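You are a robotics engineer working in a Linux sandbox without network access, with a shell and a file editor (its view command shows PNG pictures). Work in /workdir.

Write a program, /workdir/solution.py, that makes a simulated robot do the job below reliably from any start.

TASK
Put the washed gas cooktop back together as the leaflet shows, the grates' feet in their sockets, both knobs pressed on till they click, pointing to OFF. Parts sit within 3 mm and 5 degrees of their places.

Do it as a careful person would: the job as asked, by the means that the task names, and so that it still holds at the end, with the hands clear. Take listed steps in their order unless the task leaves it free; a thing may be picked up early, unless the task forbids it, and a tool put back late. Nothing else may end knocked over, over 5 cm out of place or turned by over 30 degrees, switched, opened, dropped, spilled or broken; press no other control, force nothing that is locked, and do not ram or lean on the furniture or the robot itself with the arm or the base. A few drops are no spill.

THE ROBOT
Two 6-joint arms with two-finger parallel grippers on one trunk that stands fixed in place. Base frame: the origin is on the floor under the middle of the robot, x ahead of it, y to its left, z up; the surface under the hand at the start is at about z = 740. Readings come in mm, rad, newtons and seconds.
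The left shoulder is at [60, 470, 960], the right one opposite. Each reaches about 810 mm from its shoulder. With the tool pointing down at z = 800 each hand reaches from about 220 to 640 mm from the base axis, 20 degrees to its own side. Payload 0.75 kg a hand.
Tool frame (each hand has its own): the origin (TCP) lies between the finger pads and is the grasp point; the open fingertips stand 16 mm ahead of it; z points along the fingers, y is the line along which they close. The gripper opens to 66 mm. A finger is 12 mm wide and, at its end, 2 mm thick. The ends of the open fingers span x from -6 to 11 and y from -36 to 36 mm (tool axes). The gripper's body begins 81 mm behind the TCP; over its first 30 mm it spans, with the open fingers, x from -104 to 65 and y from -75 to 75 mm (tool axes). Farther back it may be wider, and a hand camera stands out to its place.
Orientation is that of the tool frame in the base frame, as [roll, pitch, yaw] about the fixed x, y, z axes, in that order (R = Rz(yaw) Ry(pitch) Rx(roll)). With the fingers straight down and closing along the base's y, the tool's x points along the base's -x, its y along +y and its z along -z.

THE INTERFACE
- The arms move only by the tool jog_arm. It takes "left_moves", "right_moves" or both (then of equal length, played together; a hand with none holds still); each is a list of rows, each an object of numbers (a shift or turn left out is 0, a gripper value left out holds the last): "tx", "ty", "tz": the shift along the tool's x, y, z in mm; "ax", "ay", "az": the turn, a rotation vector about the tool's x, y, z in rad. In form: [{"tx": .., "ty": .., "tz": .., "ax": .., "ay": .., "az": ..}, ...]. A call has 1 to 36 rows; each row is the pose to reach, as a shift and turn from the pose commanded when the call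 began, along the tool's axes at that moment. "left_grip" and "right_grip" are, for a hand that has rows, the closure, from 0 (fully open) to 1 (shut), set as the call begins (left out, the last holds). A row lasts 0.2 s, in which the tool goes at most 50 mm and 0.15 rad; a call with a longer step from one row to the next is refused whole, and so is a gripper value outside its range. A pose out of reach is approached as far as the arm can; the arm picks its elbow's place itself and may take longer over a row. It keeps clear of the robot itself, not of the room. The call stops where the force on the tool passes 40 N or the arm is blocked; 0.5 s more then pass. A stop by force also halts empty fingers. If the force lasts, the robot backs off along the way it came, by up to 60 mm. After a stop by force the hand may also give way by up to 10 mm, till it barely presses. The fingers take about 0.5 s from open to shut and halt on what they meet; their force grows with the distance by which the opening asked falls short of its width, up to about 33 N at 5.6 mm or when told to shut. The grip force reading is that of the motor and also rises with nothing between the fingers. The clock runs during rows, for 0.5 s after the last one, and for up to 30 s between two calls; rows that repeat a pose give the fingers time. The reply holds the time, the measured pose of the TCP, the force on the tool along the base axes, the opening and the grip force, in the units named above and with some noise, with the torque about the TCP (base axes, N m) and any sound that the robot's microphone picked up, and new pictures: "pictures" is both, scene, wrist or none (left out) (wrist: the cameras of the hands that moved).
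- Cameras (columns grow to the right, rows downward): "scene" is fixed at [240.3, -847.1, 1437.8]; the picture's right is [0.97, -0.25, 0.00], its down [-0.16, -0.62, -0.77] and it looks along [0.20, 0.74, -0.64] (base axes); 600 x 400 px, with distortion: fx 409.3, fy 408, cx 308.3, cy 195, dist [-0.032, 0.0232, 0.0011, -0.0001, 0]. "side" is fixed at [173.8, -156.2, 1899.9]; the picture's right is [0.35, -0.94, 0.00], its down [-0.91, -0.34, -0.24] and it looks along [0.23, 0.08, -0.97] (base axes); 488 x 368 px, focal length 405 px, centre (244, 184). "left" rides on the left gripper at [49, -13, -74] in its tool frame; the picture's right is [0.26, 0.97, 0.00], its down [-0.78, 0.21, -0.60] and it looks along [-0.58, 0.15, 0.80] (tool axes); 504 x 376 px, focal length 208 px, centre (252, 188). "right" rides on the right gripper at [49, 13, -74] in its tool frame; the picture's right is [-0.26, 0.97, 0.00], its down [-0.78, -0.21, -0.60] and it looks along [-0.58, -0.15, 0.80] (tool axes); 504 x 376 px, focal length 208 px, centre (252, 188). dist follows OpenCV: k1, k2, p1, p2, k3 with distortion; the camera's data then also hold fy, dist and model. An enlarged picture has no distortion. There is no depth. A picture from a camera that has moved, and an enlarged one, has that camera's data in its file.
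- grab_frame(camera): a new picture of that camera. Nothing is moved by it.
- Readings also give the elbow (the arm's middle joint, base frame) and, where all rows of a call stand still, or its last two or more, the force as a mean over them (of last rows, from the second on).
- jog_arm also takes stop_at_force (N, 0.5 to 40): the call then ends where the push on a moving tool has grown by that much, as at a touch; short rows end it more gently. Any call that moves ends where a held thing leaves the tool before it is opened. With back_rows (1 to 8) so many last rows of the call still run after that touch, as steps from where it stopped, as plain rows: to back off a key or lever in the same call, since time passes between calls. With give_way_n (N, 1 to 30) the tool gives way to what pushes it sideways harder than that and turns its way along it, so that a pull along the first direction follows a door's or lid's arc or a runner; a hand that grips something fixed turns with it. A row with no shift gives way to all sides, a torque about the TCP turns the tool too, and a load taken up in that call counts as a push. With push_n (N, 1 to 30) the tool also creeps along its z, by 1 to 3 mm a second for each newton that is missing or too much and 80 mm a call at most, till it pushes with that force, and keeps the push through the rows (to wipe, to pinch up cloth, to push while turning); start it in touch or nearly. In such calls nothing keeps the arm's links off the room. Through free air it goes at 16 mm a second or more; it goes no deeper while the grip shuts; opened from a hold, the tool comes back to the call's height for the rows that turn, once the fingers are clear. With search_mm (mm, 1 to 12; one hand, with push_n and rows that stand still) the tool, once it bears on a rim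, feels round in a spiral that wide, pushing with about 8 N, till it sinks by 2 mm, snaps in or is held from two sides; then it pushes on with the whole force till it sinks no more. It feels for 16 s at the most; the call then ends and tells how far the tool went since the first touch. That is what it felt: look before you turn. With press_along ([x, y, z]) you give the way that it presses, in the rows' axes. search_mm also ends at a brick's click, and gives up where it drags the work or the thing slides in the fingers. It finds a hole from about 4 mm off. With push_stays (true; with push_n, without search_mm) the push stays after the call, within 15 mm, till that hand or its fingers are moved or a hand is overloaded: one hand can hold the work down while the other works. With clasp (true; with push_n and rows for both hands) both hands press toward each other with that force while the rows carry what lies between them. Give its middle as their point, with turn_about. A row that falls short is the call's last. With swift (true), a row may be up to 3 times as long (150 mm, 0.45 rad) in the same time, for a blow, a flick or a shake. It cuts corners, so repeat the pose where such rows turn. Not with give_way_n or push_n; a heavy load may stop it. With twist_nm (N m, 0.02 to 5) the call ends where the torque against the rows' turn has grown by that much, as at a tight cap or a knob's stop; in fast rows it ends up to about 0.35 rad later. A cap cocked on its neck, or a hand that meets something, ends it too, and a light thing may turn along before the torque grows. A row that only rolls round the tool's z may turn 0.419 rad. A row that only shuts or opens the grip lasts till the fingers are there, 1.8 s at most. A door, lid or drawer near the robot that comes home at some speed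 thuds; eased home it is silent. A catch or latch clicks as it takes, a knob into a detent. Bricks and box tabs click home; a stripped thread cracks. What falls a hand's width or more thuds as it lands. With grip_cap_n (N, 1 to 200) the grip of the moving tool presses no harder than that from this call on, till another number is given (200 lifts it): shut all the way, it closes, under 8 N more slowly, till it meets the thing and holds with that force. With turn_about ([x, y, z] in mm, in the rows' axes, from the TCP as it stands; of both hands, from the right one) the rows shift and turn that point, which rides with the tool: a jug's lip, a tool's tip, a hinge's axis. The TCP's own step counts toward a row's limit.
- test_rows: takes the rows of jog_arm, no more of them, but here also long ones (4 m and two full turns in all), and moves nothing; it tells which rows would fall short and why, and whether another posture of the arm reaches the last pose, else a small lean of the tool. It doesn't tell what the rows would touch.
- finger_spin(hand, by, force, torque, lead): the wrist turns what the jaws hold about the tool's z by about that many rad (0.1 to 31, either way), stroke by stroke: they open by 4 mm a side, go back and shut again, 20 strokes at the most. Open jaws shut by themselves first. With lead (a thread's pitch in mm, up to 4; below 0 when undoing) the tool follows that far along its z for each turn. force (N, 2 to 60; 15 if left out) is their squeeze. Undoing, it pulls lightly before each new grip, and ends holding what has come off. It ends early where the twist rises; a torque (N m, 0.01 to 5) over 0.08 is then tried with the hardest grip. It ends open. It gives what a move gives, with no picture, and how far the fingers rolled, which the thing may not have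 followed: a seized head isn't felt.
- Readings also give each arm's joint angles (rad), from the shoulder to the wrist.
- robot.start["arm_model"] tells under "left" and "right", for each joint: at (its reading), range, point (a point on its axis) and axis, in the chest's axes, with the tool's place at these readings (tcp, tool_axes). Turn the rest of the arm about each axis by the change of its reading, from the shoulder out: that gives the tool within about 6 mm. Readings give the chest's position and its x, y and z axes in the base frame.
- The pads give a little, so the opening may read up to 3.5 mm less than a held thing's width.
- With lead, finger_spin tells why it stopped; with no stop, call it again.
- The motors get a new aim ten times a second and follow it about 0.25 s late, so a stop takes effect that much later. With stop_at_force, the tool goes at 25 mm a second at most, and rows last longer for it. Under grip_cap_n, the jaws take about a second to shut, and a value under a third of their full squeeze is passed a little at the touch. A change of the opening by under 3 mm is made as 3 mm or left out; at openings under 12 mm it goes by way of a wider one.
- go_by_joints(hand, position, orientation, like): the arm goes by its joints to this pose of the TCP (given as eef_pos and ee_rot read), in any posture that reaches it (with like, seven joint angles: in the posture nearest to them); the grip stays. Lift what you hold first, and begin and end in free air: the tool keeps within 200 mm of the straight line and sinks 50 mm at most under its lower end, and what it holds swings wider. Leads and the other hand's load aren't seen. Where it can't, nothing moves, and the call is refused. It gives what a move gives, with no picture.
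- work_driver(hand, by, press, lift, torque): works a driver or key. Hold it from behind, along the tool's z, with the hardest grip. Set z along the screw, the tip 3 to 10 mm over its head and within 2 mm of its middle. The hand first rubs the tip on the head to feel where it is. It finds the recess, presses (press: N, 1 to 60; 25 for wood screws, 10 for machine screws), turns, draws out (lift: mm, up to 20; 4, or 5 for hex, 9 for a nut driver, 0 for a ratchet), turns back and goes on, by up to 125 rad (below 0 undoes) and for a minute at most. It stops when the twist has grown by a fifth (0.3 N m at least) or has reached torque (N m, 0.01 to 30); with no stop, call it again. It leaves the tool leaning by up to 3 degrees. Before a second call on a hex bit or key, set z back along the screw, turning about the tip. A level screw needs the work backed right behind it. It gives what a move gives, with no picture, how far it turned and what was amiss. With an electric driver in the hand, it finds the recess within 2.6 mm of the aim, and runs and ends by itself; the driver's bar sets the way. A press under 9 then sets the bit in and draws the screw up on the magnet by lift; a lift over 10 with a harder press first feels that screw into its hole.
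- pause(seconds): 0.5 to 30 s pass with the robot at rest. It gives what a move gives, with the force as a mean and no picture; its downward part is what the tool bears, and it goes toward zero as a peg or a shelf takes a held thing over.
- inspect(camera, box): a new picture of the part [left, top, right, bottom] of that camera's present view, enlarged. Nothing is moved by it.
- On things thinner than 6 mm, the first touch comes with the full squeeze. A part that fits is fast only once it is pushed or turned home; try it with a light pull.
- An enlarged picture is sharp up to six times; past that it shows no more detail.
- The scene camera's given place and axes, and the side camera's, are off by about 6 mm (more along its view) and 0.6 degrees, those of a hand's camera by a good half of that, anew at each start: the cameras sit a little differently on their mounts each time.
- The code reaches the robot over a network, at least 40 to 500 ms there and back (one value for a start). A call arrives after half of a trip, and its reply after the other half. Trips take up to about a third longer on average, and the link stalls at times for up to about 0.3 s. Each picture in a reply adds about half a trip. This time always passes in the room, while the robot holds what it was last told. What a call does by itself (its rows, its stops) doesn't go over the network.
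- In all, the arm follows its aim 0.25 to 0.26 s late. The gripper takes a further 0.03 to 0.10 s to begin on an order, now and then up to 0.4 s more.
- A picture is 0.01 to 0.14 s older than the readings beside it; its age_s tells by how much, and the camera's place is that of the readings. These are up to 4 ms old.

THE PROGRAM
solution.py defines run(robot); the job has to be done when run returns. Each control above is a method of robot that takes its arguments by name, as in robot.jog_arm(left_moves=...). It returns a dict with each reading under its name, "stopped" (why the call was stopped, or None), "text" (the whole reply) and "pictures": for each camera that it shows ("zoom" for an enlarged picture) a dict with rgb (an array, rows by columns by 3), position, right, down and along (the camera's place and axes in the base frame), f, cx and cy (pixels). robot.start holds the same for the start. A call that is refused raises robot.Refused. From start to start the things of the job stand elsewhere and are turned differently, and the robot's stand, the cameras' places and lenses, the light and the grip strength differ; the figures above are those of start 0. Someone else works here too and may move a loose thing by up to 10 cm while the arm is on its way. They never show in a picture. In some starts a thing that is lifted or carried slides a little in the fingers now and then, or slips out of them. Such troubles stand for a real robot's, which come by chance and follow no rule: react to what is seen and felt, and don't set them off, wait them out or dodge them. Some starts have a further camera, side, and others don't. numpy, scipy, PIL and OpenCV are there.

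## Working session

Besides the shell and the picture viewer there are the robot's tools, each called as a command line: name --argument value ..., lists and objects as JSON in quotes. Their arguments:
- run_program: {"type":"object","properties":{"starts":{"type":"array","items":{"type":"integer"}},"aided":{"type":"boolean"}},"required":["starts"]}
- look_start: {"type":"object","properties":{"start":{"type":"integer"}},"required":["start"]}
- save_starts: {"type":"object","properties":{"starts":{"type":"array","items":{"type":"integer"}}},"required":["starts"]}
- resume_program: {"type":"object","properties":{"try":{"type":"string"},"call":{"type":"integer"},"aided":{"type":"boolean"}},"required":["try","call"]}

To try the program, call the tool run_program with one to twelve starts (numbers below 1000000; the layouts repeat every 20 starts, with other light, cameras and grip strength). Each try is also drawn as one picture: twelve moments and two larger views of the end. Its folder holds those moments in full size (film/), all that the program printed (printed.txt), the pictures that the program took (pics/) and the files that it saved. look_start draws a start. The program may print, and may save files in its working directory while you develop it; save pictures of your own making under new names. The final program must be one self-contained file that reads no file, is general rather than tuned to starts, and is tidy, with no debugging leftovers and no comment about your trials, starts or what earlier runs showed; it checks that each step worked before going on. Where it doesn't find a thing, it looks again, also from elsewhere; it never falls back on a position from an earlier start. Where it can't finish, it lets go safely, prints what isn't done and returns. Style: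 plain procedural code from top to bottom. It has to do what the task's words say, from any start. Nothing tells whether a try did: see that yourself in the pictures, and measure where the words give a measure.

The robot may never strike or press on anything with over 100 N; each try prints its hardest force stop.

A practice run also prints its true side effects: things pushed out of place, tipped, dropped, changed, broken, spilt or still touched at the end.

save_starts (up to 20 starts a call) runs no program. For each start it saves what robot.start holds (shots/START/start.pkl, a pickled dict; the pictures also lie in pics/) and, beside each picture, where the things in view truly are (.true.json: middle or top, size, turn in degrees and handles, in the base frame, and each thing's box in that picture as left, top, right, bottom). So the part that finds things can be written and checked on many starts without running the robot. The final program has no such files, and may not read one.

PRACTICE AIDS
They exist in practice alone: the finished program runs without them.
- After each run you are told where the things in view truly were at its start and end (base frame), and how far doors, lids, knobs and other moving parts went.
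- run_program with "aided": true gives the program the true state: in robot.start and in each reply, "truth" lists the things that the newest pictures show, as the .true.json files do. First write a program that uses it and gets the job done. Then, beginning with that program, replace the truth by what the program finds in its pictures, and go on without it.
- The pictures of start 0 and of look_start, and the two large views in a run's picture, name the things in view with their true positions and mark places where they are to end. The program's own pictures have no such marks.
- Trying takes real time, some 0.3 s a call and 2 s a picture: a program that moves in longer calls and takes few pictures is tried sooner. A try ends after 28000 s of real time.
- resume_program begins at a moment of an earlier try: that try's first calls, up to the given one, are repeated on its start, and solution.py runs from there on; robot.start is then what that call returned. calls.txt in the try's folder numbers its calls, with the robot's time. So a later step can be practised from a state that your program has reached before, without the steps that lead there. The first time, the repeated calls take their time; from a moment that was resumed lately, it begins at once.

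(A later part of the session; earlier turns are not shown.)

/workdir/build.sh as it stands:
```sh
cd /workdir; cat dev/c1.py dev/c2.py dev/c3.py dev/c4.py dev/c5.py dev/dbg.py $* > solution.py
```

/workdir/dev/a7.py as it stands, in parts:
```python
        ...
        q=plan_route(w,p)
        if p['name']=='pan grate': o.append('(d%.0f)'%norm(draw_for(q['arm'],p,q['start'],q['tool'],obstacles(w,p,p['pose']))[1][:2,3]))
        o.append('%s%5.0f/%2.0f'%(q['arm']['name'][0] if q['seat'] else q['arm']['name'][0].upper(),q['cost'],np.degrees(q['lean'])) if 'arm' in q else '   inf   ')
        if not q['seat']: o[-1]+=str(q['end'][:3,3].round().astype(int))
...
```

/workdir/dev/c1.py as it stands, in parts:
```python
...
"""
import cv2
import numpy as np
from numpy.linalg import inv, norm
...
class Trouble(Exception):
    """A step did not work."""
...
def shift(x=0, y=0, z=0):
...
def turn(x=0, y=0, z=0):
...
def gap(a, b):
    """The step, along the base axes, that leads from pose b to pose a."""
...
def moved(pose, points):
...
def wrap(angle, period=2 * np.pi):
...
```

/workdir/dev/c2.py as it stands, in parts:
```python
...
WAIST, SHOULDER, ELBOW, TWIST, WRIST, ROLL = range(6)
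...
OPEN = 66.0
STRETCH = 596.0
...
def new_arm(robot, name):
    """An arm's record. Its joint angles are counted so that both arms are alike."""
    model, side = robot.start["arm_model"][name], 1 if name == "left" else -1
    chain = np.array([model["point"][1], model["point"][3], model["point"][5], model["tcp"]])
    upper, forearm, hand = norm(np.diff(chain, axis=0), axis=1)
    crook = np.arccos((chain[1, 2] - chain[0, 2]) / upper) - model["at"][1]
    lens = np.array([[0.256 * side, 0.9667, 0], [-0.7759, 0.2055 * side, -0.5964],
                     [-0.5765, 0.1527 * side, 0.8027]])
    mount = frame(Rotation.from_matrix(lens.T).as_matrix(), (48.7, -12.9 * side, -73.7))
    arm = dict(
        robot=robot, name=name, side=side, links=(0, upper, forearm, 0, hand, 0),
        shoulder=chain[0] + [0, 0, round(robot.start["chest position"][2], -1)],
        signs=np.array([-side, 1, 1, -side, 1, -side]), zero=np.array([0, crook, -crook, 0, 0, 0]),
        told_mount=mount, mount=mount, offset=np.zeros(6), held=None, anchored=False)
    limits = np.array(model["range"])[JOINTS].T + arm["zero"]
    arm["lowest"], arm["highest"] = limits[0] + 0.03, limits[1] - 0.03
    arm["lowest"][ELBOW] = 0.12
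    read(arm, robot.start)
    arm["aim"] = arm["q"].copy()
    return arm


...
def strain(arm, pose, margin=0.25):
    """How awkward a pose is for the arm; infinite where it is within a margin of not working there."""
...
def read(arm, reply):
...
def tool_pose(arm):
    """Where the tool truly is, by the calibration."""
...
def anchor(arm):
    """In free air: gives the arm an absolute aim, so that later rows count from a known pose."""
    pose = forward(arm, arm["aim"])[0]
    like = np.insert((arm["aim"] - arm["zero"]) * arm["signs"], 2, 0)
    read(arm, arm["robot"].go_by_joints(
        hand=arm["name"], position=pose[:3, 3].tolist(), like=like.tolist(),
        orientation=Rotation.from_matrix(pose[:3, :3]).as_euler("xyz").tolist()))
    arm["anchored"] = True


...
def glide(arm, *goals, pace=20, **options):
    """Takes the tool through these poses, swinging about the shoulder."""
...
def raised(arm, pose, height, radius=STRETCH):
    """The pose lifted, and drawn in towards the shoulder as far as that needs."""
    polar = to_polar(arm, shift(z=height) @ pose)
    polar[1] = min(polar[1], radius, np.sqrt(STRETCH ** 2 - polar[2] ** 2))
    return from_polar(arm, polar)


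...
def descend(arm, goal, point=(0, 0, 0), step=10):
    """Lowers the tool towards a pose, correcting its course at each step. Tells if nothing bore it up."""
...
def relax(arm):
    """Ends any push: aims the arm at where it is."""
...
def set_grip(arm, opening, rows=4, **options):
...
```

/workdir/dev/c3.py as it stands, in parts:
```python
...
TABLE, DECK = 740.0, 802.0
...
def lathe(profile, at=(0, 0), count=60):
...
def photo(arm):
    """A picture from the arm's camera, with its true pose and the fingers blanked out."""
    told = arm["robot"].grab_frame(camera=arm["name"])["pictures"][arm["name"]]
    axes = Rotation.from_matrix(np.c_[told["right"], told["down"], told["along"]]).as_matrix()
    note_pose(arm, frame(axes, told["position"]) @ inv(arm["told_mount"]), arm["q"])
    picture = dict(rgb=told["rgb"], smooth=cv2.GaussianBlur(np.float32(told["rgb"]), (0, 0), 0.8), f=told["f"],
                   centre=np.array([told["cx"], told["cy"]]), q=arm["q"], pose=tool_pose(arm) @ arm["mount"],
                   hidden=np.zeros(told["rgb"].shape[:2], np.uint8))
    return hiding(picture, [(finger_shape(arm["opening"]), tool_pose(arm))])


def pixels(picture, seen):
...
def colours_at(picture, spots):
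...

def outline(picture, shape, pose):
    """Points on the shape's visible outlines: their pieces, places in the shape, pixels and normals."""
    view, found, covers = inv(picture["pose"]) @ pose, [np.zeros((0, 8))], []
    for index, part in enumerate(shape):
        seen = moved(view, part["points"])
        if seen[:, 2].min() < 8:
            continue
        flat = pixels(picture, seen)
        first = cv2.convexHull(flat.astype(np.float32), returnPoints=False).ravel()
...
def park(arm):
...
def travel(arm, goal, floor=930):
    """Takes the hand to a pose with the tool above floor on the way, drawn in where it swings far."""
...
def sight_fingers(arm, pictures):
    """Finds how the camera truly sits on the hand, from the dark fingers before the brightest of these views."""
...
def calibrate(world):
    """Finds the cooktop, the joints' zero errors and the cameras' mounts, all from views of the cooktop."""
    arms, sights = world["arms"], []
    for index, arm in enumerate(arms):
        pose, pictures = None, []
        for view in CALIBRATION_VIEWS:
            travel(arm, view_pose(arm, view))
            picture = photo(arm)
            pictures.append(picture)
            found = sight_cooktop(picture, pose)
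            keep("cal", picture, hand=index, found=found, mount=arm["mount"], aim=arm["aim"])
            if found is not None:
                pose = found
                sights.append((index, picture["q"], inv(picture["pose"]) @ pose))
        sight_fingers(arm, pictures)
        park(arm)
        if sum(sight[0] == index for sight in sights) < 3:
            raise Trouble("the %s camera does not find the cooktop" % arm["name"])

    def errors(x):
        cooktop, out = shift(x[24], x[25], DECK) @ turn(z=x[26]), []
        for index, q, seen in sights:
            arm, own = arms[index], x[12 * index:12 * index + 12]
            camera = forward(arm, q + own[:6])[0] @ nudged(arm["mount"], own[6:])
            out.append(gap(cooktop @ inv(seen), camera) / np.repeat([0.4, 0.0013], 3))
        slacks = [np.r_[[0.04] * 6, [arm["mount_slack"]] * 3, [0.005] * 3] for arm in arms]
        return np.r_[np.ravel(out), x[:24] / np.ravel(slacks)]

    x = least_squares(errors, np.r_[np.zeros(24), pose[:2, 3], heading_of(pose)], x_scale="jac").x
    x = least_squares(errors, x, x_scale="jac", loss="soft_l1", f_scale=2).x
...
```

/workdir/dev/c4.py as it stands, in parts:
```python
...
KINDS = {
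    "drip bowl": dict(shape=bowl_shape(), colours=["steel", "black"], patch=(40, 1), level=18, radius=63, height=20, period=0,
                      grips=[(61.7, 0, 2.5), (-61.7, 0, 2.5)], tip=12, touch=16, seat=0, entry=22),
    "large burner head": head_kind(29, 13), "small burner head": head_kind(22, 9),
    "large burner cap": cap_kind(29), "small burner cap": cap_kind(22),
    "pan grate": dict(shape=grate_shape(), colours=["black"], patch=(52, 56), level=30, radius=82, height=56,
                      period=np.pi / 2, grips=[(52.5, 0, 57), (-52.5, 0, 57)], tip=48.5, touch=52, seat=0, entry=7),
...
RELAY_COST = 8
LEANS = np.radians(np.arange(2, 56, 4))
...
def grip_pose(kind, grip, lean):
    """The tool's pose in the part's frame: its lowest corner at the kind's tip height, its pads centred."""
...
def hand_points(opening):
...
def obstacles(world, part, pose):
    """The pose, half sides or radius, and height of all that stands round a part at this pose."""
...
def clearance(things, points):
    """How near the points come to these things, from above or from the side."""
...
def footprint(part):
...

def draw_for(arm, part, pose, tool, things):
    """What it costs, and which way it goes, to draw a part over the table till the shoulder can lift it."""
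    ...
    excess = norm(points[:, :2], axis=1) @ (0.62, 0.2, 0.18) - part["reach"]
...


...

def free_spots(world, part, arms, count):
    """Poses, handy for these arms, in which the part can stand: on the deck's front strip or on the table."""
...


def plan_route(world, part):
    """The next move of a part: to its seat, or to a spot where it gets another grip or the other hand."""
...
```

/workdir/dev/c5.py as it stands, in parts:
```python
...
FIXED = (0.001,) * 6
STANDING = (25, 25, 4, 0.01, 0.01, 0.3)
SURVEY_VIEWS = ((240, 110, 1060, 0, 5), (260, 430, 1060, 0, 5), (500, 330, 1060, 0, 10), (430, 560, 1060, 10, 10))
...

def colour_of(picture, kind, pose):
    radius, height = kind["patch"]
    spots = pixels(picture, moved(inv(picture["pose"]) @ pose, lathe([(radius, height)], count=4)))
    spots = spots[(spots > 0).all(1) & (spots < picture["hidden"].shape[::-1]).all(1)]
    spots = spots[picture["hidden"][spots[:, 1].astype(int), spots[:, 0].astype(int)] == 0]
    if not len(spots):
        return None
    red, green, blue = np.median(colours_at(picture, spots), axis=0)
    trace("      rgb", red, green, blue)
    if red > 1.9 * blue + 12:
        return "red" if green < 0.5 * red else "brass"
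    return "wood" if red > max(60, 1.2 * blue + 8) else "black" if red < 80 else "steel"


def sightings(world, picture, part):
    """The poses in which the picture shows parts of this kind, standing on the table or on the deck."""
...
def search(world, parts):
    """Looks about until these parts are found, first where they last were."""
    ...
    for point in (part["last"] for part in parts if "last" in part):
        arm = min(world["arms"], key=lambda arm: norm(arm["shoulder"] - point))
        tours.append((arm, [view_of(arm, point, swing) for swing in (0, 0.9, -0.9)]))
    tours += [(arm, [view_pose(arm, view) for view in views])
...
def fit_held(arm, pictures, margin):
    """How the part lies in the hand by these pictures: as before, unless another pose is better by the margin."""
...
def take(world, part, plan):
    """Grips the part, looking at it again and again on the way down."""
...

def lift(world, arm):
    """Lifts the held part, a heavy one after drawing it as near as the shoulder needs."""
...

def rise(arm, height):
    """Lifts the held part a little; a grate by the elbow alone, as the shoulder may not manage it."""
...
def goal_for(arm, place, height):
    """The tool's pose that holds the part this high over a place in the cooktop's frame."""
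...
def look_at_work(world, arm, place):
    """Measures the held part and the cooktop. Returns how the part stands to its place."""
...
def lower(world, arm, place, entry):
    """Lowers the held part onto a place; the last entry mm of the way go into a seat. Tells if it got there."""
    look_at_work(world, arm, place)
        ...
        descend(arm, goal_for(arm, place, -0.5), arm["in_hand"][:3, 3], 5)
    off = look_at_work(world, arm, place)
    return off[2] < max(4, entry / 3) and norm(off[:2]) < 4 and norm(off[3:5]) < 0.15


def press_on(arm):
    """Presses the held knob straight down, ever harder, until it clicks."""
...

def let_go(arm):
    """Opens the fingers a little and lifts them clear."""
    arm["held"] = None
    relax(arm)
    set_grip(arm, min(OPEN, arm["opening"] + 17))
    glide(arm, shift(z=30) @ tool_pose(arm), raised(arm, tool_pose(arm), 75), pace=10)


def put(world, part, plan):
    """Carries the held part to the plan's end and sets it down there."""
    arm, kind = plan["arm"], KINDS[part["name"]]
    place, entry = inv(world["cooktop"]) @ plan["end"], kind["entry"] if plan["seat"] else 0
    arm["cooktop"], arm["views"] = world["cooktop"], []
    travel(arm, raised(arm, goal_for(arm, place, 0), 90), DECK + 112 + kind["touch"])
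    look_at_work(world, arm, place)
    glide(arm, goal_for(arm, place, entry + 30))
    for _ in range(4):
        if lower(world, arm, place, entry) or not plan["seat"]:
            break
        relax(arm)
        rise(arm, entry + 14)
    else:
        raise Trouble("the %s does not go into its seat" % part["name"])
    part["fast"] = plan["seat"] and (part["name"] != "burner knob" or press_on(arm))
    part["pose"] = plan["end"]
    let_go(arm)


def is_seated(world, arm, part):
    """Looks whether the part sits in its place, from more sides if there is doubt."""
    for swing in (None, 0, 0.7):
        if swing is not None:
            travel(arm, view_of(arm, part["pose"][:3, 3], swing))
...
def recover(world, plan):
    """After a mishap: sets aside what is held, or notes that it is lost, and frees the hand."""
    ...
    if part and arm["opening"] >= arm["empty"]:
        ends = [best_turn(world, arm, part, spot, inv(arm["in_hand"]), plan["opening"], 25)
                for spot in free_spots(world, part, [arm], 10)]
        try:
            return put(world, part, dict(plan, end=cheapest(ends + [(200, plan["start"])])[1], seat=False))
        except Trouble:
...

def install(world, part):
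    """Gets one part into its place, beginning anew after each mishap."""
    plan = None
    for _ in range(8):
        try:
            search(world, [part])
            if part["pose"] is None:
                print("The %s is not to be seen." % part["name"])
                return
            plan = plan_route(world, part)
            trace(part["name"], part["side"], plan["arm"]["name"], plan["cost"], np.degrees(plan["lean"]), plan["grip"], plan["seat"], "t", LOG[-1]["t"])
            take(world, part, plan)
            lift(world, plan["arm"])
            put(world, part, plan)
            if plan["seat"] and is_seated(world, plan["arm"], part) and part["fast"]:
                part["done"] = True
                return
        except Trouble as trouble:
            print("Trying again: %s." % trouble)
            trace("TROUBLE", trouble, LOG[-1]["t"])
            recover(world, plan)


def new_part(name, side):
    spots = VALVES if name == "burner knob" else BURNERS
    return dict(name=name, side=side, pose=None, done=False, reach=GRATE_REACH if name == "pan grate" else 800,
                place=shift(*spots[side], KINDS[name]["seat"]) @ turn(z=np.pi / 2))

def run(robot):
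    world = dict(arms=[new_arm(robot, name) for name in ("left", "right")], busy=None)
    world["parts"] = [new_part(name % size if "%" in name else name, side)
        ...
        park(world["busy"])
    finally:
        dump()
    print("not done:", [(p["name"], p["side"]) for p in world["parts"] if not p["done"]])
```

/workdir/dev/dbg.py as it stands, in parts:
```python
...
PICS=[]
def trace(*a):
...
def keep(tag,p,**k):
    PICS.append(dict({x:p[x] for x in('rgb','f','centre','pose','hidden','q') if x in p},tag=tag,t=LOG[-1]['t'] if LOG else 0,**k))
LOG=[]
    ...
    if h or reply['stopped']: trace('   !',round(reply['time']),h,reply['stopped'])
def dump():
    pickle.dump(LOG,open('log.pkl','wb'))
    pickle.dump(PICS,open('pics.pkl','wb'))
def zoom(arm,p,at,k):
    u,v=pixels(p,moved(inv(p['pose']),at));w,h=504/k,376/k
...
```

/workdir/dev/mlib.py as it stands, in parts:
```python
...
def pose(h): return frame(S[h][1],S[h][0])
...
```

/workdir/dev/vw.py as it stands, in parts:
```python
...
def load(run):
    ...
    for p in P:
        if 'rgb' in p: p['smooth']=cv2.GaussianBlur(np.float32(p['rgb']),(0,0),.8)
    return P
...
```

```bash
cd /workdir && python3 - <<'EOF'
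import re
def sub(f,a,b):
    s=open(f).read(); assert s.count(a)==1,(f,a,s.count(a)); open(f,'w').write(s.replace(a,b))
def between(f,a,b,new):
    s=open(f).read(); i=s.index(a); j=s.index(b,i) if b else len(s); open(f,'w').write(s[:i]+new+s[j:])
c2,c3,c4,c5=['dev/c%d.py'%k for k in (2,3,4,5)]
# arms
sub(c2,'told_mount=mount, mount=mount, offset=np.zeros(6), held=None, anchored=False)','told_mount=mount, mount=mount, white=np.ones(3), offset=np.zeros(6), held=None, anchored=False)')
sub(c2,'''    read(arm, arm["robot"].go_by_joints(
        hand=arm["name"], position=pose[:3, 3].tolist(), like=like.tolist(),
        orientation=Rotation.from_matrix(pose[:3, :3]).as_euler("xyz").tolist()))
    arm["anchored"] = True
''','''    with suppress(arm["robot"].Refused):
        read(arm, arm["robot"].go_by_joints(
            hand=arm["name"], position=pose[:3, 3].tolist(), like=like.tolist(),
            orientation=Rotation.from_matrix(pose[:3, :3]).as_euler("xyz").tolist()))
        arm["anchored"] = True
''')
sub('dev/c1.py','import cv2\n','from contextlib import suppress\n\nimport cv2\n')
sub(c2,'np.sqrt(STRETCH ** 2 - polar[2] ** 2))','np.sqrt(max(0, STRETCH ** 2 - polar[2] ** 2)))')
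# white balance
sub(c3,'''    picture = dict(rgb=told["rgb"], smooth=cv2.GaussianBlur(np.float32(told["rgb"]), (0, 0), 0.8), f=told["f"],
                   centre=np.array([told["cx"], told["cy"]]), q=arm["q"], pose=tool_pose(arm) @ arm["mount"],
                   hidden=np.zeros(told["rgb"].shape[:2], np.uint8))
''','''    picture = dict(rgb=told["rgb"], white=arm["white"], smooth=cv2.GaussianBlur(np.float32(told["rgb"] / arm["white"]), (0, 0), 0.8), f=told["f"],
                   centre=np.array([told["cx"], told["cy"]]), q=arm["q"], pose=tool_pose(arm) @ arm["mount"],
                   hidden=np.zeros(told["rgb"].shape[:2], np.uint8))
''')
sub(c3,'''def outline(picture, shape, pose):''','''def colours_of(picture, points):
    """The colours at those of these points that the picture shows."""
    spots = pixels(picture, moved(inv(picture["pose"]), points))
    spots = spots[(spots > 0).all(1) & (spots < picture["hidden"].shape[::-1]).all(1)]
    return colours_at(picture, spots[picture["hidden"][spots[:, 1].astype(int), spots[:, 0].astype(int)] == 0])


def outline(picture, shape, pose):''')
sub(c3,'pose, pictures = None, []','pose, pictures, whites = None, [], []')
sub(c3,'''inv(picture["pose"]) @ pose))
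        sight_fingers(arm, pictures)
        park(arm)
        if sum(sight[0] == index for sight in sights) < 3:
            raise Trouble("the %s camera does not find the cooktop" % arm["name"])
''','''inv(picture["pose"]) @ pose))
                whites.append(colours_of(picture, moved(pose, lathe([(130, 0), (60, 0)]) * [1, 0.5, 1])))
        park(arm)
        if len(whites) < 3:
            raise Trouble("the %s camera does not find the cooktop" % arm["name"])
        sight_fingers(arm, pictures)
        white = np.median(np.vstack(whites), axis=0)
        arm["white"] = white / white.mean()
''')
sub('dev/dbg.py',"'hidden','q')","'hidden','q','white')")
sub('dev/vw.py',"np.float32(p['rgb']),(0,0),.8)","np.float32(p['rgb']/p.get('white',1)),(0,0),.8)")
# planning
between(c4,'def draw_for','def free_spots','''def can_lift(arm, part, pose, tool):
    """Whether the part's weight acts near enough to the shoulder for it to be lifted off the table."""
    points = moved(pose, [moved(tool, (0, 0, -arm["links"][WRIST])), tool[:3, 3], (0, 0, 0)]) - arm["shoulder"]
    return norm(points[:, :2], axis=1) @ (0.62, 0.2, 0.18) < part["reach"] or pose[2, 3] > TABLE + 20


def cheapest(options):
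    return min(options, key=lambda option: option[0])


def nearest_arm(world, point):
    return min(world["arms"], key=lambda arm: norm(arm["shoulder"] - point))


def best_turn(world, arm, part, pose, tool, opening, way, lifting=False):
    """Of the poses that the part's symmetry makes equal to this one, the easiest to work at, with its cost.

    way is the shift by which the hand comes there or leaves.
    """
    points, things, best = hand_points(opening), obstacles(world, part, pose), (np.inf, None)
    for angle in np.arange(0, 2 * np.pi - 0.01, KINDS[part["name"]]["period"] or np.pi / 12):
        turned = pose @ turn(z=angle)
        cost = strain(arm, turned @ tool)
        if cost < best[0] and (not lifting or can_lift(arm, part, turned, tool)):
            hand = moved(turned @ tool, points)
            cost = (max(cost, strain(arm, way @ turned @ tool)) + (max(0, 12 - clearance(things, hand)) / 3.5) ** 3
                    + max(0, TABLE + 3 - hand[:, 2].min()) ** 3)
            best = cheapest([best, (cost, turned)])
    return best


def plan_move(world, part, source, target, arms, how, limit=150):
    """The easiest way to take a part from source to target in one grip; it has no arm if there is none.

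    how is "seat", "set down" or "pull"; a part that is pulled stays on the table.
    """
    kind, best, pulled = KINDS[part["name"]], dict(cost=limit, arm=None), how == "pull"
    way = target @ inv(source) if pulled else shift(z=25)
    for lean, arm, grip in product(LEANS, arms, kind["grips"]):
        tool, opening = grip_pose(kind, grip, lean), min(OPEN, grip[2] + 17)
        cost = ((lean - 0.15) / 0.3) ** 2 + 4 * abs(np.sin(grip[1]))
        if cost < best["cost"]:
            taking, start = best_turn(world, arm, part, source, tool, opening, way, not pulled)
            cost += taking
        if cost < best["cost"]:
            putting, end = ((0, way @ start) if pulled else
                            best_turn(world, arm, part, target, tool, opening, shift(z=kind["entry"] + 15)))
            if cost + putting < best["cost"]:
                best = dict(cost=cost + putting, arm=arm, grip=grip, lean=lean, tool=tool, opening=opening,
                            start=start, end=end, how=how)
    return best


''')
between(c4,'def plan_route',None,'''def plan_pull(world, part, target):
    """The best way to pull a part that is too far out to be lifted over the table, towards the nearer shoulder."""
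    source, plans = part["pose"], []
    arm, things = nearest_arm(world, source[:3, 3]), obstacles(world, part, source)
    inward = (arm["shoulder"] - source[:3, 3]) * [1, 1, 0]
    for swing, length in product((0, 0.4, -0.4, 0.8, -0.8), (30, 55, 80)):
        way = moved(turn(z=swing), inward * length / norm(inward))
        swept = np.vstack([moved(shift(*share * way) @ source, footprint(part)) for share in (0.4, 0.7, 1)])
        plan = plan_move(world, part, source, shift(*way) @ source, [arm], "pull")
        onward = plan_move(world, part, shift(*way) @ source, target, [arm], "seat", 50 - length * np.cos(swing) / 8)
        plan["cost"] += onward["cost"] + RELAY_COST + length / 50 + 2 * max(0, 8 - clearance(things, swept))
        plans.append(plan)
    return min(plans, key=lambda plan: plan["cost"])


def plan_route(world, part):
    """The next move of a part: to its seat, or to a spot where it gets another grip or the other hand."""
    arms, source, target = world["arms"], part["pose"], world["cooktop"] @ part["place"]
    best = plan_move(world, part, source, target, arms, "seat")
    if best["cost"] > RELAY_COST and part["name"] == "pan grate" and source[2, 3] < TABLE + 20:
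        best = min(best, plan_pull(world, part, target), key=lambda plan: plan["cost"])
    if best["cost"] > RELAY_COST:
        nearest = [nearest_arm(world, pose[:3, 3]) for pose in (source, target)]
        for spot in free_spots(world, part, arms if nearest[0] is not nearest[1] or not best["arm"] else nearest, 14):
            second = plan_move(world, part, spot, target, arms, "seat", best["cost"] - RELAY_COST)
            first = plan_move(world, part, source, spot, arms, "set down", best["cost"] - RELAY_COST - second["cost"])
            if first["arm"] and second["arm"]:
                best = dict(first, cost=first["cost"] + second["cost"] + RELAY_COST)
    if not best["arm"]:
        part["last"], part["pose"] = source[:3, 3], None
        raise Trouble("no hand can take the %s to its place" % part["name"])
    return best
''')
sub('dev/c1.py','from contextlib import suppress\n','from contextlib import suppress\nfrom itertools import product\n')
sub(c4,'colours=["black"], patch=(52, 56)','colours=["black", "wood", "steel"], patch=(52, 56)')
# finding
between(c5,'def colour_of','def sightings','''def colour_of(picture, kind, pose):
    colours = colours_of(picture, moved(pose, lathe([kind["patch"]], count=8)))
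    if not len(colours):
        return None
    red, green, blue = np.median(colours, axis=0)
    if red > 1.9 * blue + 12 and green < 0.56 * red:
        return "red"
    return "brass" if red > 2.6 * blue + 5 else "black" if red < 62 else "steel" if red < 1.3 * blue + 5 else "wood"


''')
sub(c5,'STANDING = (25, 25, 4,','STANDING = (25, 25, 3,')
sub(c5,'''        arm = min(world["arms"], key=lambda arm: norm(arm["shoulder"] - point))
''','''        arm = nearest_arm(world, point)
''')
between(c5,'def lift','def rise','''def pull(arm, way):
    """Pulls the held part over the table by this shift."""
    part = arm["held"]
    goal = way @ tool_pose(arm)
    glide(arm, goal, pace=8)
    descend(arm, goal)
    trace("  pull", way[:2, 3], gap(tool_pose(arm), goal)[:3])
    part["pose"] = shift(*gap(tool_pose(arm) @ arm["in_hand"], part["pose"])[:2]) @ part["pose"]
    let_go(arm)


def lift(arm):
    part, low = arm["held"], tool_pose(arm)
    if part["name"] == "pan grate" and part["pose"][2, 3] > TABLE + 20:
        rise(arm, 35)
    else:
        glide(arm, shift(z=25) @ low, raised(arm, low, 60), pace=8)
    trace("  lift", tool_pose(arm)[2, 3] - low[2, 3], 1000 * (arm["q"] - arm["aim"]))
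    if tool_pose(arm)[2, 3] < low[2, 3] + 20:
        part["reach"] -= 35
        descend(arm, low)
        let_go(arm)
        raise Trouble("the %s arm does not lift the %s" % (arm["name"], part["name"]))
    arm["in_hand"] = fit_held(arm, [photo(arm)], 0.03)


''')
between(c5,'def let_go','def is_seated','''def let_go(arm):
    """Opens the fingers a little and lifts them clear."""
    arm["held"] = None
    relax(arm)
    set_grip(arm, min(OPEN, arm["opening"] + 17))
    if tool_pose(arm)[2, 3] < DECK + 110:
        glide(arm, shift(z=30) @ tool_pose(arm), raised(arm, tool_pose(arm), 75), pace=10)


def put(world, part, plan):
    """Carries the held part to the plan's end and sets it down there, trying a little aside if it does not go in."""
    arm, kind, seat = plan["arm"], KINDS[part["name"]], plan["how"] == "seat"
    place, entry = inv(world["cooktop"]) @ plan["end"], kind["entry"] if seat else 0
    arm["cooktop"], arm["views"] = world["cooktop"], []
    if norm(gap(goal_for(arm, place, 0), tool_pose(arm))[[0, 1, 3, 4, 5]] / [20, 20, 0.2, 0.2, 0.2]) > 1:
        travel(arm, raised(arm, goal_for(arm, place, 0), 90), DECK + 112 + kind["touch"])
    look_at_work(world, arm, place)
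    glide(arm, goal_for(arm, place, entry + 30))
    for index, aside in enumerate(((0, 0), (0, 0), (-1.5, 0), (0, 1.5), (0, -1.5), (1.5, 0))):
        off = lower(world, arm, place @ shift(*aside), entry)
        if not seat or off[2] < max(4, entry / 3) + 0.45 * index and norm(off[:2]) < 4 and norm(off[3:5]) < 0.15:
            break
        relax(arm)
        rise(arm, entry + 14)
    else:
        raise Trouble("the %s does not go into its seat" % part["name"])
    part["fast"] = seat and (part["name"] != "burner knob" or press_on(arm))
    part["pose"] = plan["end"]
    let_go(arm)


''')
sub(c5,'''    off = look_at_work(world, arm, place)
    return off[2] < max(4, entry / 3) and norm(off[:2]) < 4 and norm(off[3:5]) < 0.15
''','''    return look_at_work(world, arm, place)
''')
sub(c5,'go into a seat. Tells if it got there."""','go into a seat. Returns what is left."""')
sub(c5,'plan["opening"], 25)','plan["opening"], shift(z=25))')
sub(c5,'seat=False))','how="set down"))')
between(c5,'def install','def new_part','''def install(world, part):
    """Gets one part into its place, beginning anew after each mishap."""
    plan = None
    for _ in range(14):
        try:
            search(world, [part])
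            if part["pose"] is None:
                print("The %s is not to be seen." % part["name"])
                return
            plan = plan_route(world, part)
            trace(part["name"], part["side"], plan["arm"]["name"], plan["cost"], np.degrees(plan["lean"]), plan["grip"], plan["how"], "t", LOG[-1]["t"])
            take(world, part, plan)
            if plan["how"] == "pull":
                pull(plan["arm"], plan["end"] @ inv(plan["start"]))
                continue
            lift(plan["arm"])
            put(world, part, plan)
            if plan["how"] == "seat" and is_seated(world, plan["arm"], part) and part["fast"]:
                part["done"] = True
                return
        except (Trouble, world["robot"].Refused) as trouble:
            print("Trying again: %s." % trouble)
            trace("TROUBLE", trouble, LOG[-1]["t"])
            recover(world, plan)


''')
sub(c5,'world = dict(arms=','world = dict(robot=robot, arms=')
sub(c5,'''    finally:
        dump()''','''    finally:
        dump(robot)''')
between('dev/dbg.py','def dump','def zoom','''def dump(robot):
    pickle.dump(LOG,open('log.pkl','wb'))
    pickle.dump(PICS,open('pics.pkl','wb'))
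    T=robot.grab_frame(camera='scene').get('truth')
    if T:
        c=[t for t in T if t['name']=='gas cooktop'][0]; top=shift(*c['centre'][:2],DECK)@turn(z=np.radians(c['yaw']))@shift(y=-12); o=[]
        for t in T:
            if t['name'] in KINDS:
                p=moved(inv(top),t['centre']); n=t['name'].split()[-1]
                e=p-[np.sign(p[0])*100,-97 if n=='knob' else 30,dict(bowl=10,head=23,cap=37,grate=28,knob=15)[n]]
                a=np.degrees(wrap(np.radians(t['yaw']-c['yaw']),KINDS[t['name']]['period'] or 1e-9))
                o.append('%s%s(%.1f,%.1f,%.0f,%.0f)'%(n,'LR'[int(p[0]>0)],*e,a))
        trace('END',*o)
''')
sub('dev/a7.py',"""        if p['name']=='pan grate': o.append('(d%.0f)'%norm(draw_for(q['arm'],p,q['start'],q['tool'],obstacles(w,p,p['pose']))[1][:2,3]))
""","""        while q['how']=='pull':
            o.append('(pull %.0f/%.0f %s)'%(q['cost'],np.degrees(q['lean']),(q['end']-q['start'])[:2,3].round()));p['pose']=q['end'];q=plan_route(w,p)
        q['seat']=q['how']=='seat'
""")
EOF
sh build.sh; python3 dev/a7.py
```

```text
 0 [500.  -2.] l    0/ 6 r    0/ 6 l    2/30 r    7/46 l    0/14 r    1/14 l    6/38 r    0/14 l    4/ 2 r    3/ 2 0
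 1 [542. 149.] l    0/ 2 r    8/42 l    0/14 l    7/26 l    0/ 6 l    4/26 l    0/18 (pull 52/30 [-72. -34.]) (pull 21/14 [-51.  19.]) r   12/50 l    4/ 2 R   10/ 2[322 -11 740] 8
 2 [529. -59.] l    3/22 r    0/ 2 l    8/46 r    2/26 l    3/26 r    0/10 l    2/26 r    0/10 l    6/ 2 r    0/ 2 1
 3 [551.  23.] l    1/10 r    1/18 l    5/42 L   11/ 6[371   6 740] l    1/22 r    2/26 l    2/26 r    4/34 l    4/ 2 r    1/ 2 2
 4 [521.  70.] l    0/ 2 r    3/18 l    1/22 L   11/ 2[321  54 740] l    1/10 r    3/26 l    0/10 r    2/22 l    0/ 6 r    2/ 2 2
 5 [ 574. -101.] l    8/38 r    1/ 6 r   12/42 r    0/18 l    8/42 r    1/14 l    9/38 r    7/42 L   15/14[334  39 740] r    0/ 6 7
 6 [535. 150.] l    0/ 6 r    8/38 R   10/14[440 -10 802] l    6/26 l    0/ 6 l    3/26 (pull 10/22 [-73. -32.]) l    0/14 (pull 19/14 [-28.  11.]) r   10/46 l    2/ 2 r    9/30 9
 7 [563. -50.] l    3/22 r    1/14 R   11/ 2[ 332 -139  740] r    2/26 l    3/30 r    2/22 l    3/22 (pull 10/18 [-53.  14.]) r    1/22 l    3/10 r    2/ 2 3
 8 [495.  16.] l    0/ 2 r    1/ 6 l    1/22 L    9/ 2[297 -34 740] l    0/10 r    2/14 l    0/10 (pull 10/18 [-79. -14.]) r    0/14 l    1/ 2 r    6/ 2 2
 9 [557.  17.] l    1/10 r    2/18 R    9/ 6[ 361 -110  740] L   12/ 6[376  30 740] l    2/22 r    2/26 l    1/18 r    2/22 l    6/ 2 r    1/ 2 3
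10 [535. -48.] l    2/18 r    0/ 6 R   11/ 2[ 339 -138  740] r    0/18 R   10/ 2[ 339 -138  740] r    1/14 (pull 54/38 [-77.  20.]) (pull 11/18 [-53.  14.]) l    1/22 r    2/30 l    5/ 2 R   14/18[ 431 -353  740] 7
11 [525.  -6.] l    2/14 r    0/ 6 l    8/46 r    6/42 l    2/22 r    0/14 l    1/22 r    1/22 l    2/ 2 r    4/ 2 1
12 [502.   1.] l    0/ 2 r    1/ 6 l    4/38 L   12/ 2[405  31 802] l    1/14 r    0/18 l    0/10 r    0/14 l    2/ 2 r    5/ 2 2
13 [520. -60.] l    2/14 r    0/ 6 R   10/ 2[337 -39 740] L    9/ 2[293  -4 740] l    2/22 r    1/14 l    1/18 r    0/10 l    3/ 2 r    8/ 2 3
14 [574.  24.] l    2/18 r    3/22 l    3/34 L   11/ 6[395  51 740] l    2/22 r    4/30 l    1/22 r    5/38 l    1/ 2 r    2/ 6 2
15 [512.  -5.] l    0/ 6 r    0/10 l    2/30 r    4/38 l    1/14 r    1/18 l    0/14 r    0/14 l    4/ 2 r    4/ 2 0
16 [511.   1.] l    1/ 6 r    0/ 6 l    2/30 r    2/30 l    1/18 r    1/14 l    2/30 r    0/10 l    5/ 2 r    3/ 2 0
17 [507.  37.] l    0/ 2 r    1/10 l    0/18 r    3/34 l    0/10 r    1/22 l    0/ 6 r    1/18 l    1/ 2 r    1/ 2 0
18 [543.  35.] l    1/ 6 r    2/18 l    1/18 L   10/ 2[323  75 740] l    1/18 r    2/26 (pull 43/30 [-68.  42.]) l    5/38 r    3/34 l    2/10 r    1/ 6 4
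19 [589.  12.] l    2/22 r    3/26 l    3/34 L   13/14[408 -25 740] l    3/26 r    3/30 (pull 54/38 [-79.  13.]) (pull 12/18 [-54.   9.]) l    2/30 (pull 13/18 [-78. -17.]) r    2/30 l    5/ 2 r    4/ 6 10
```

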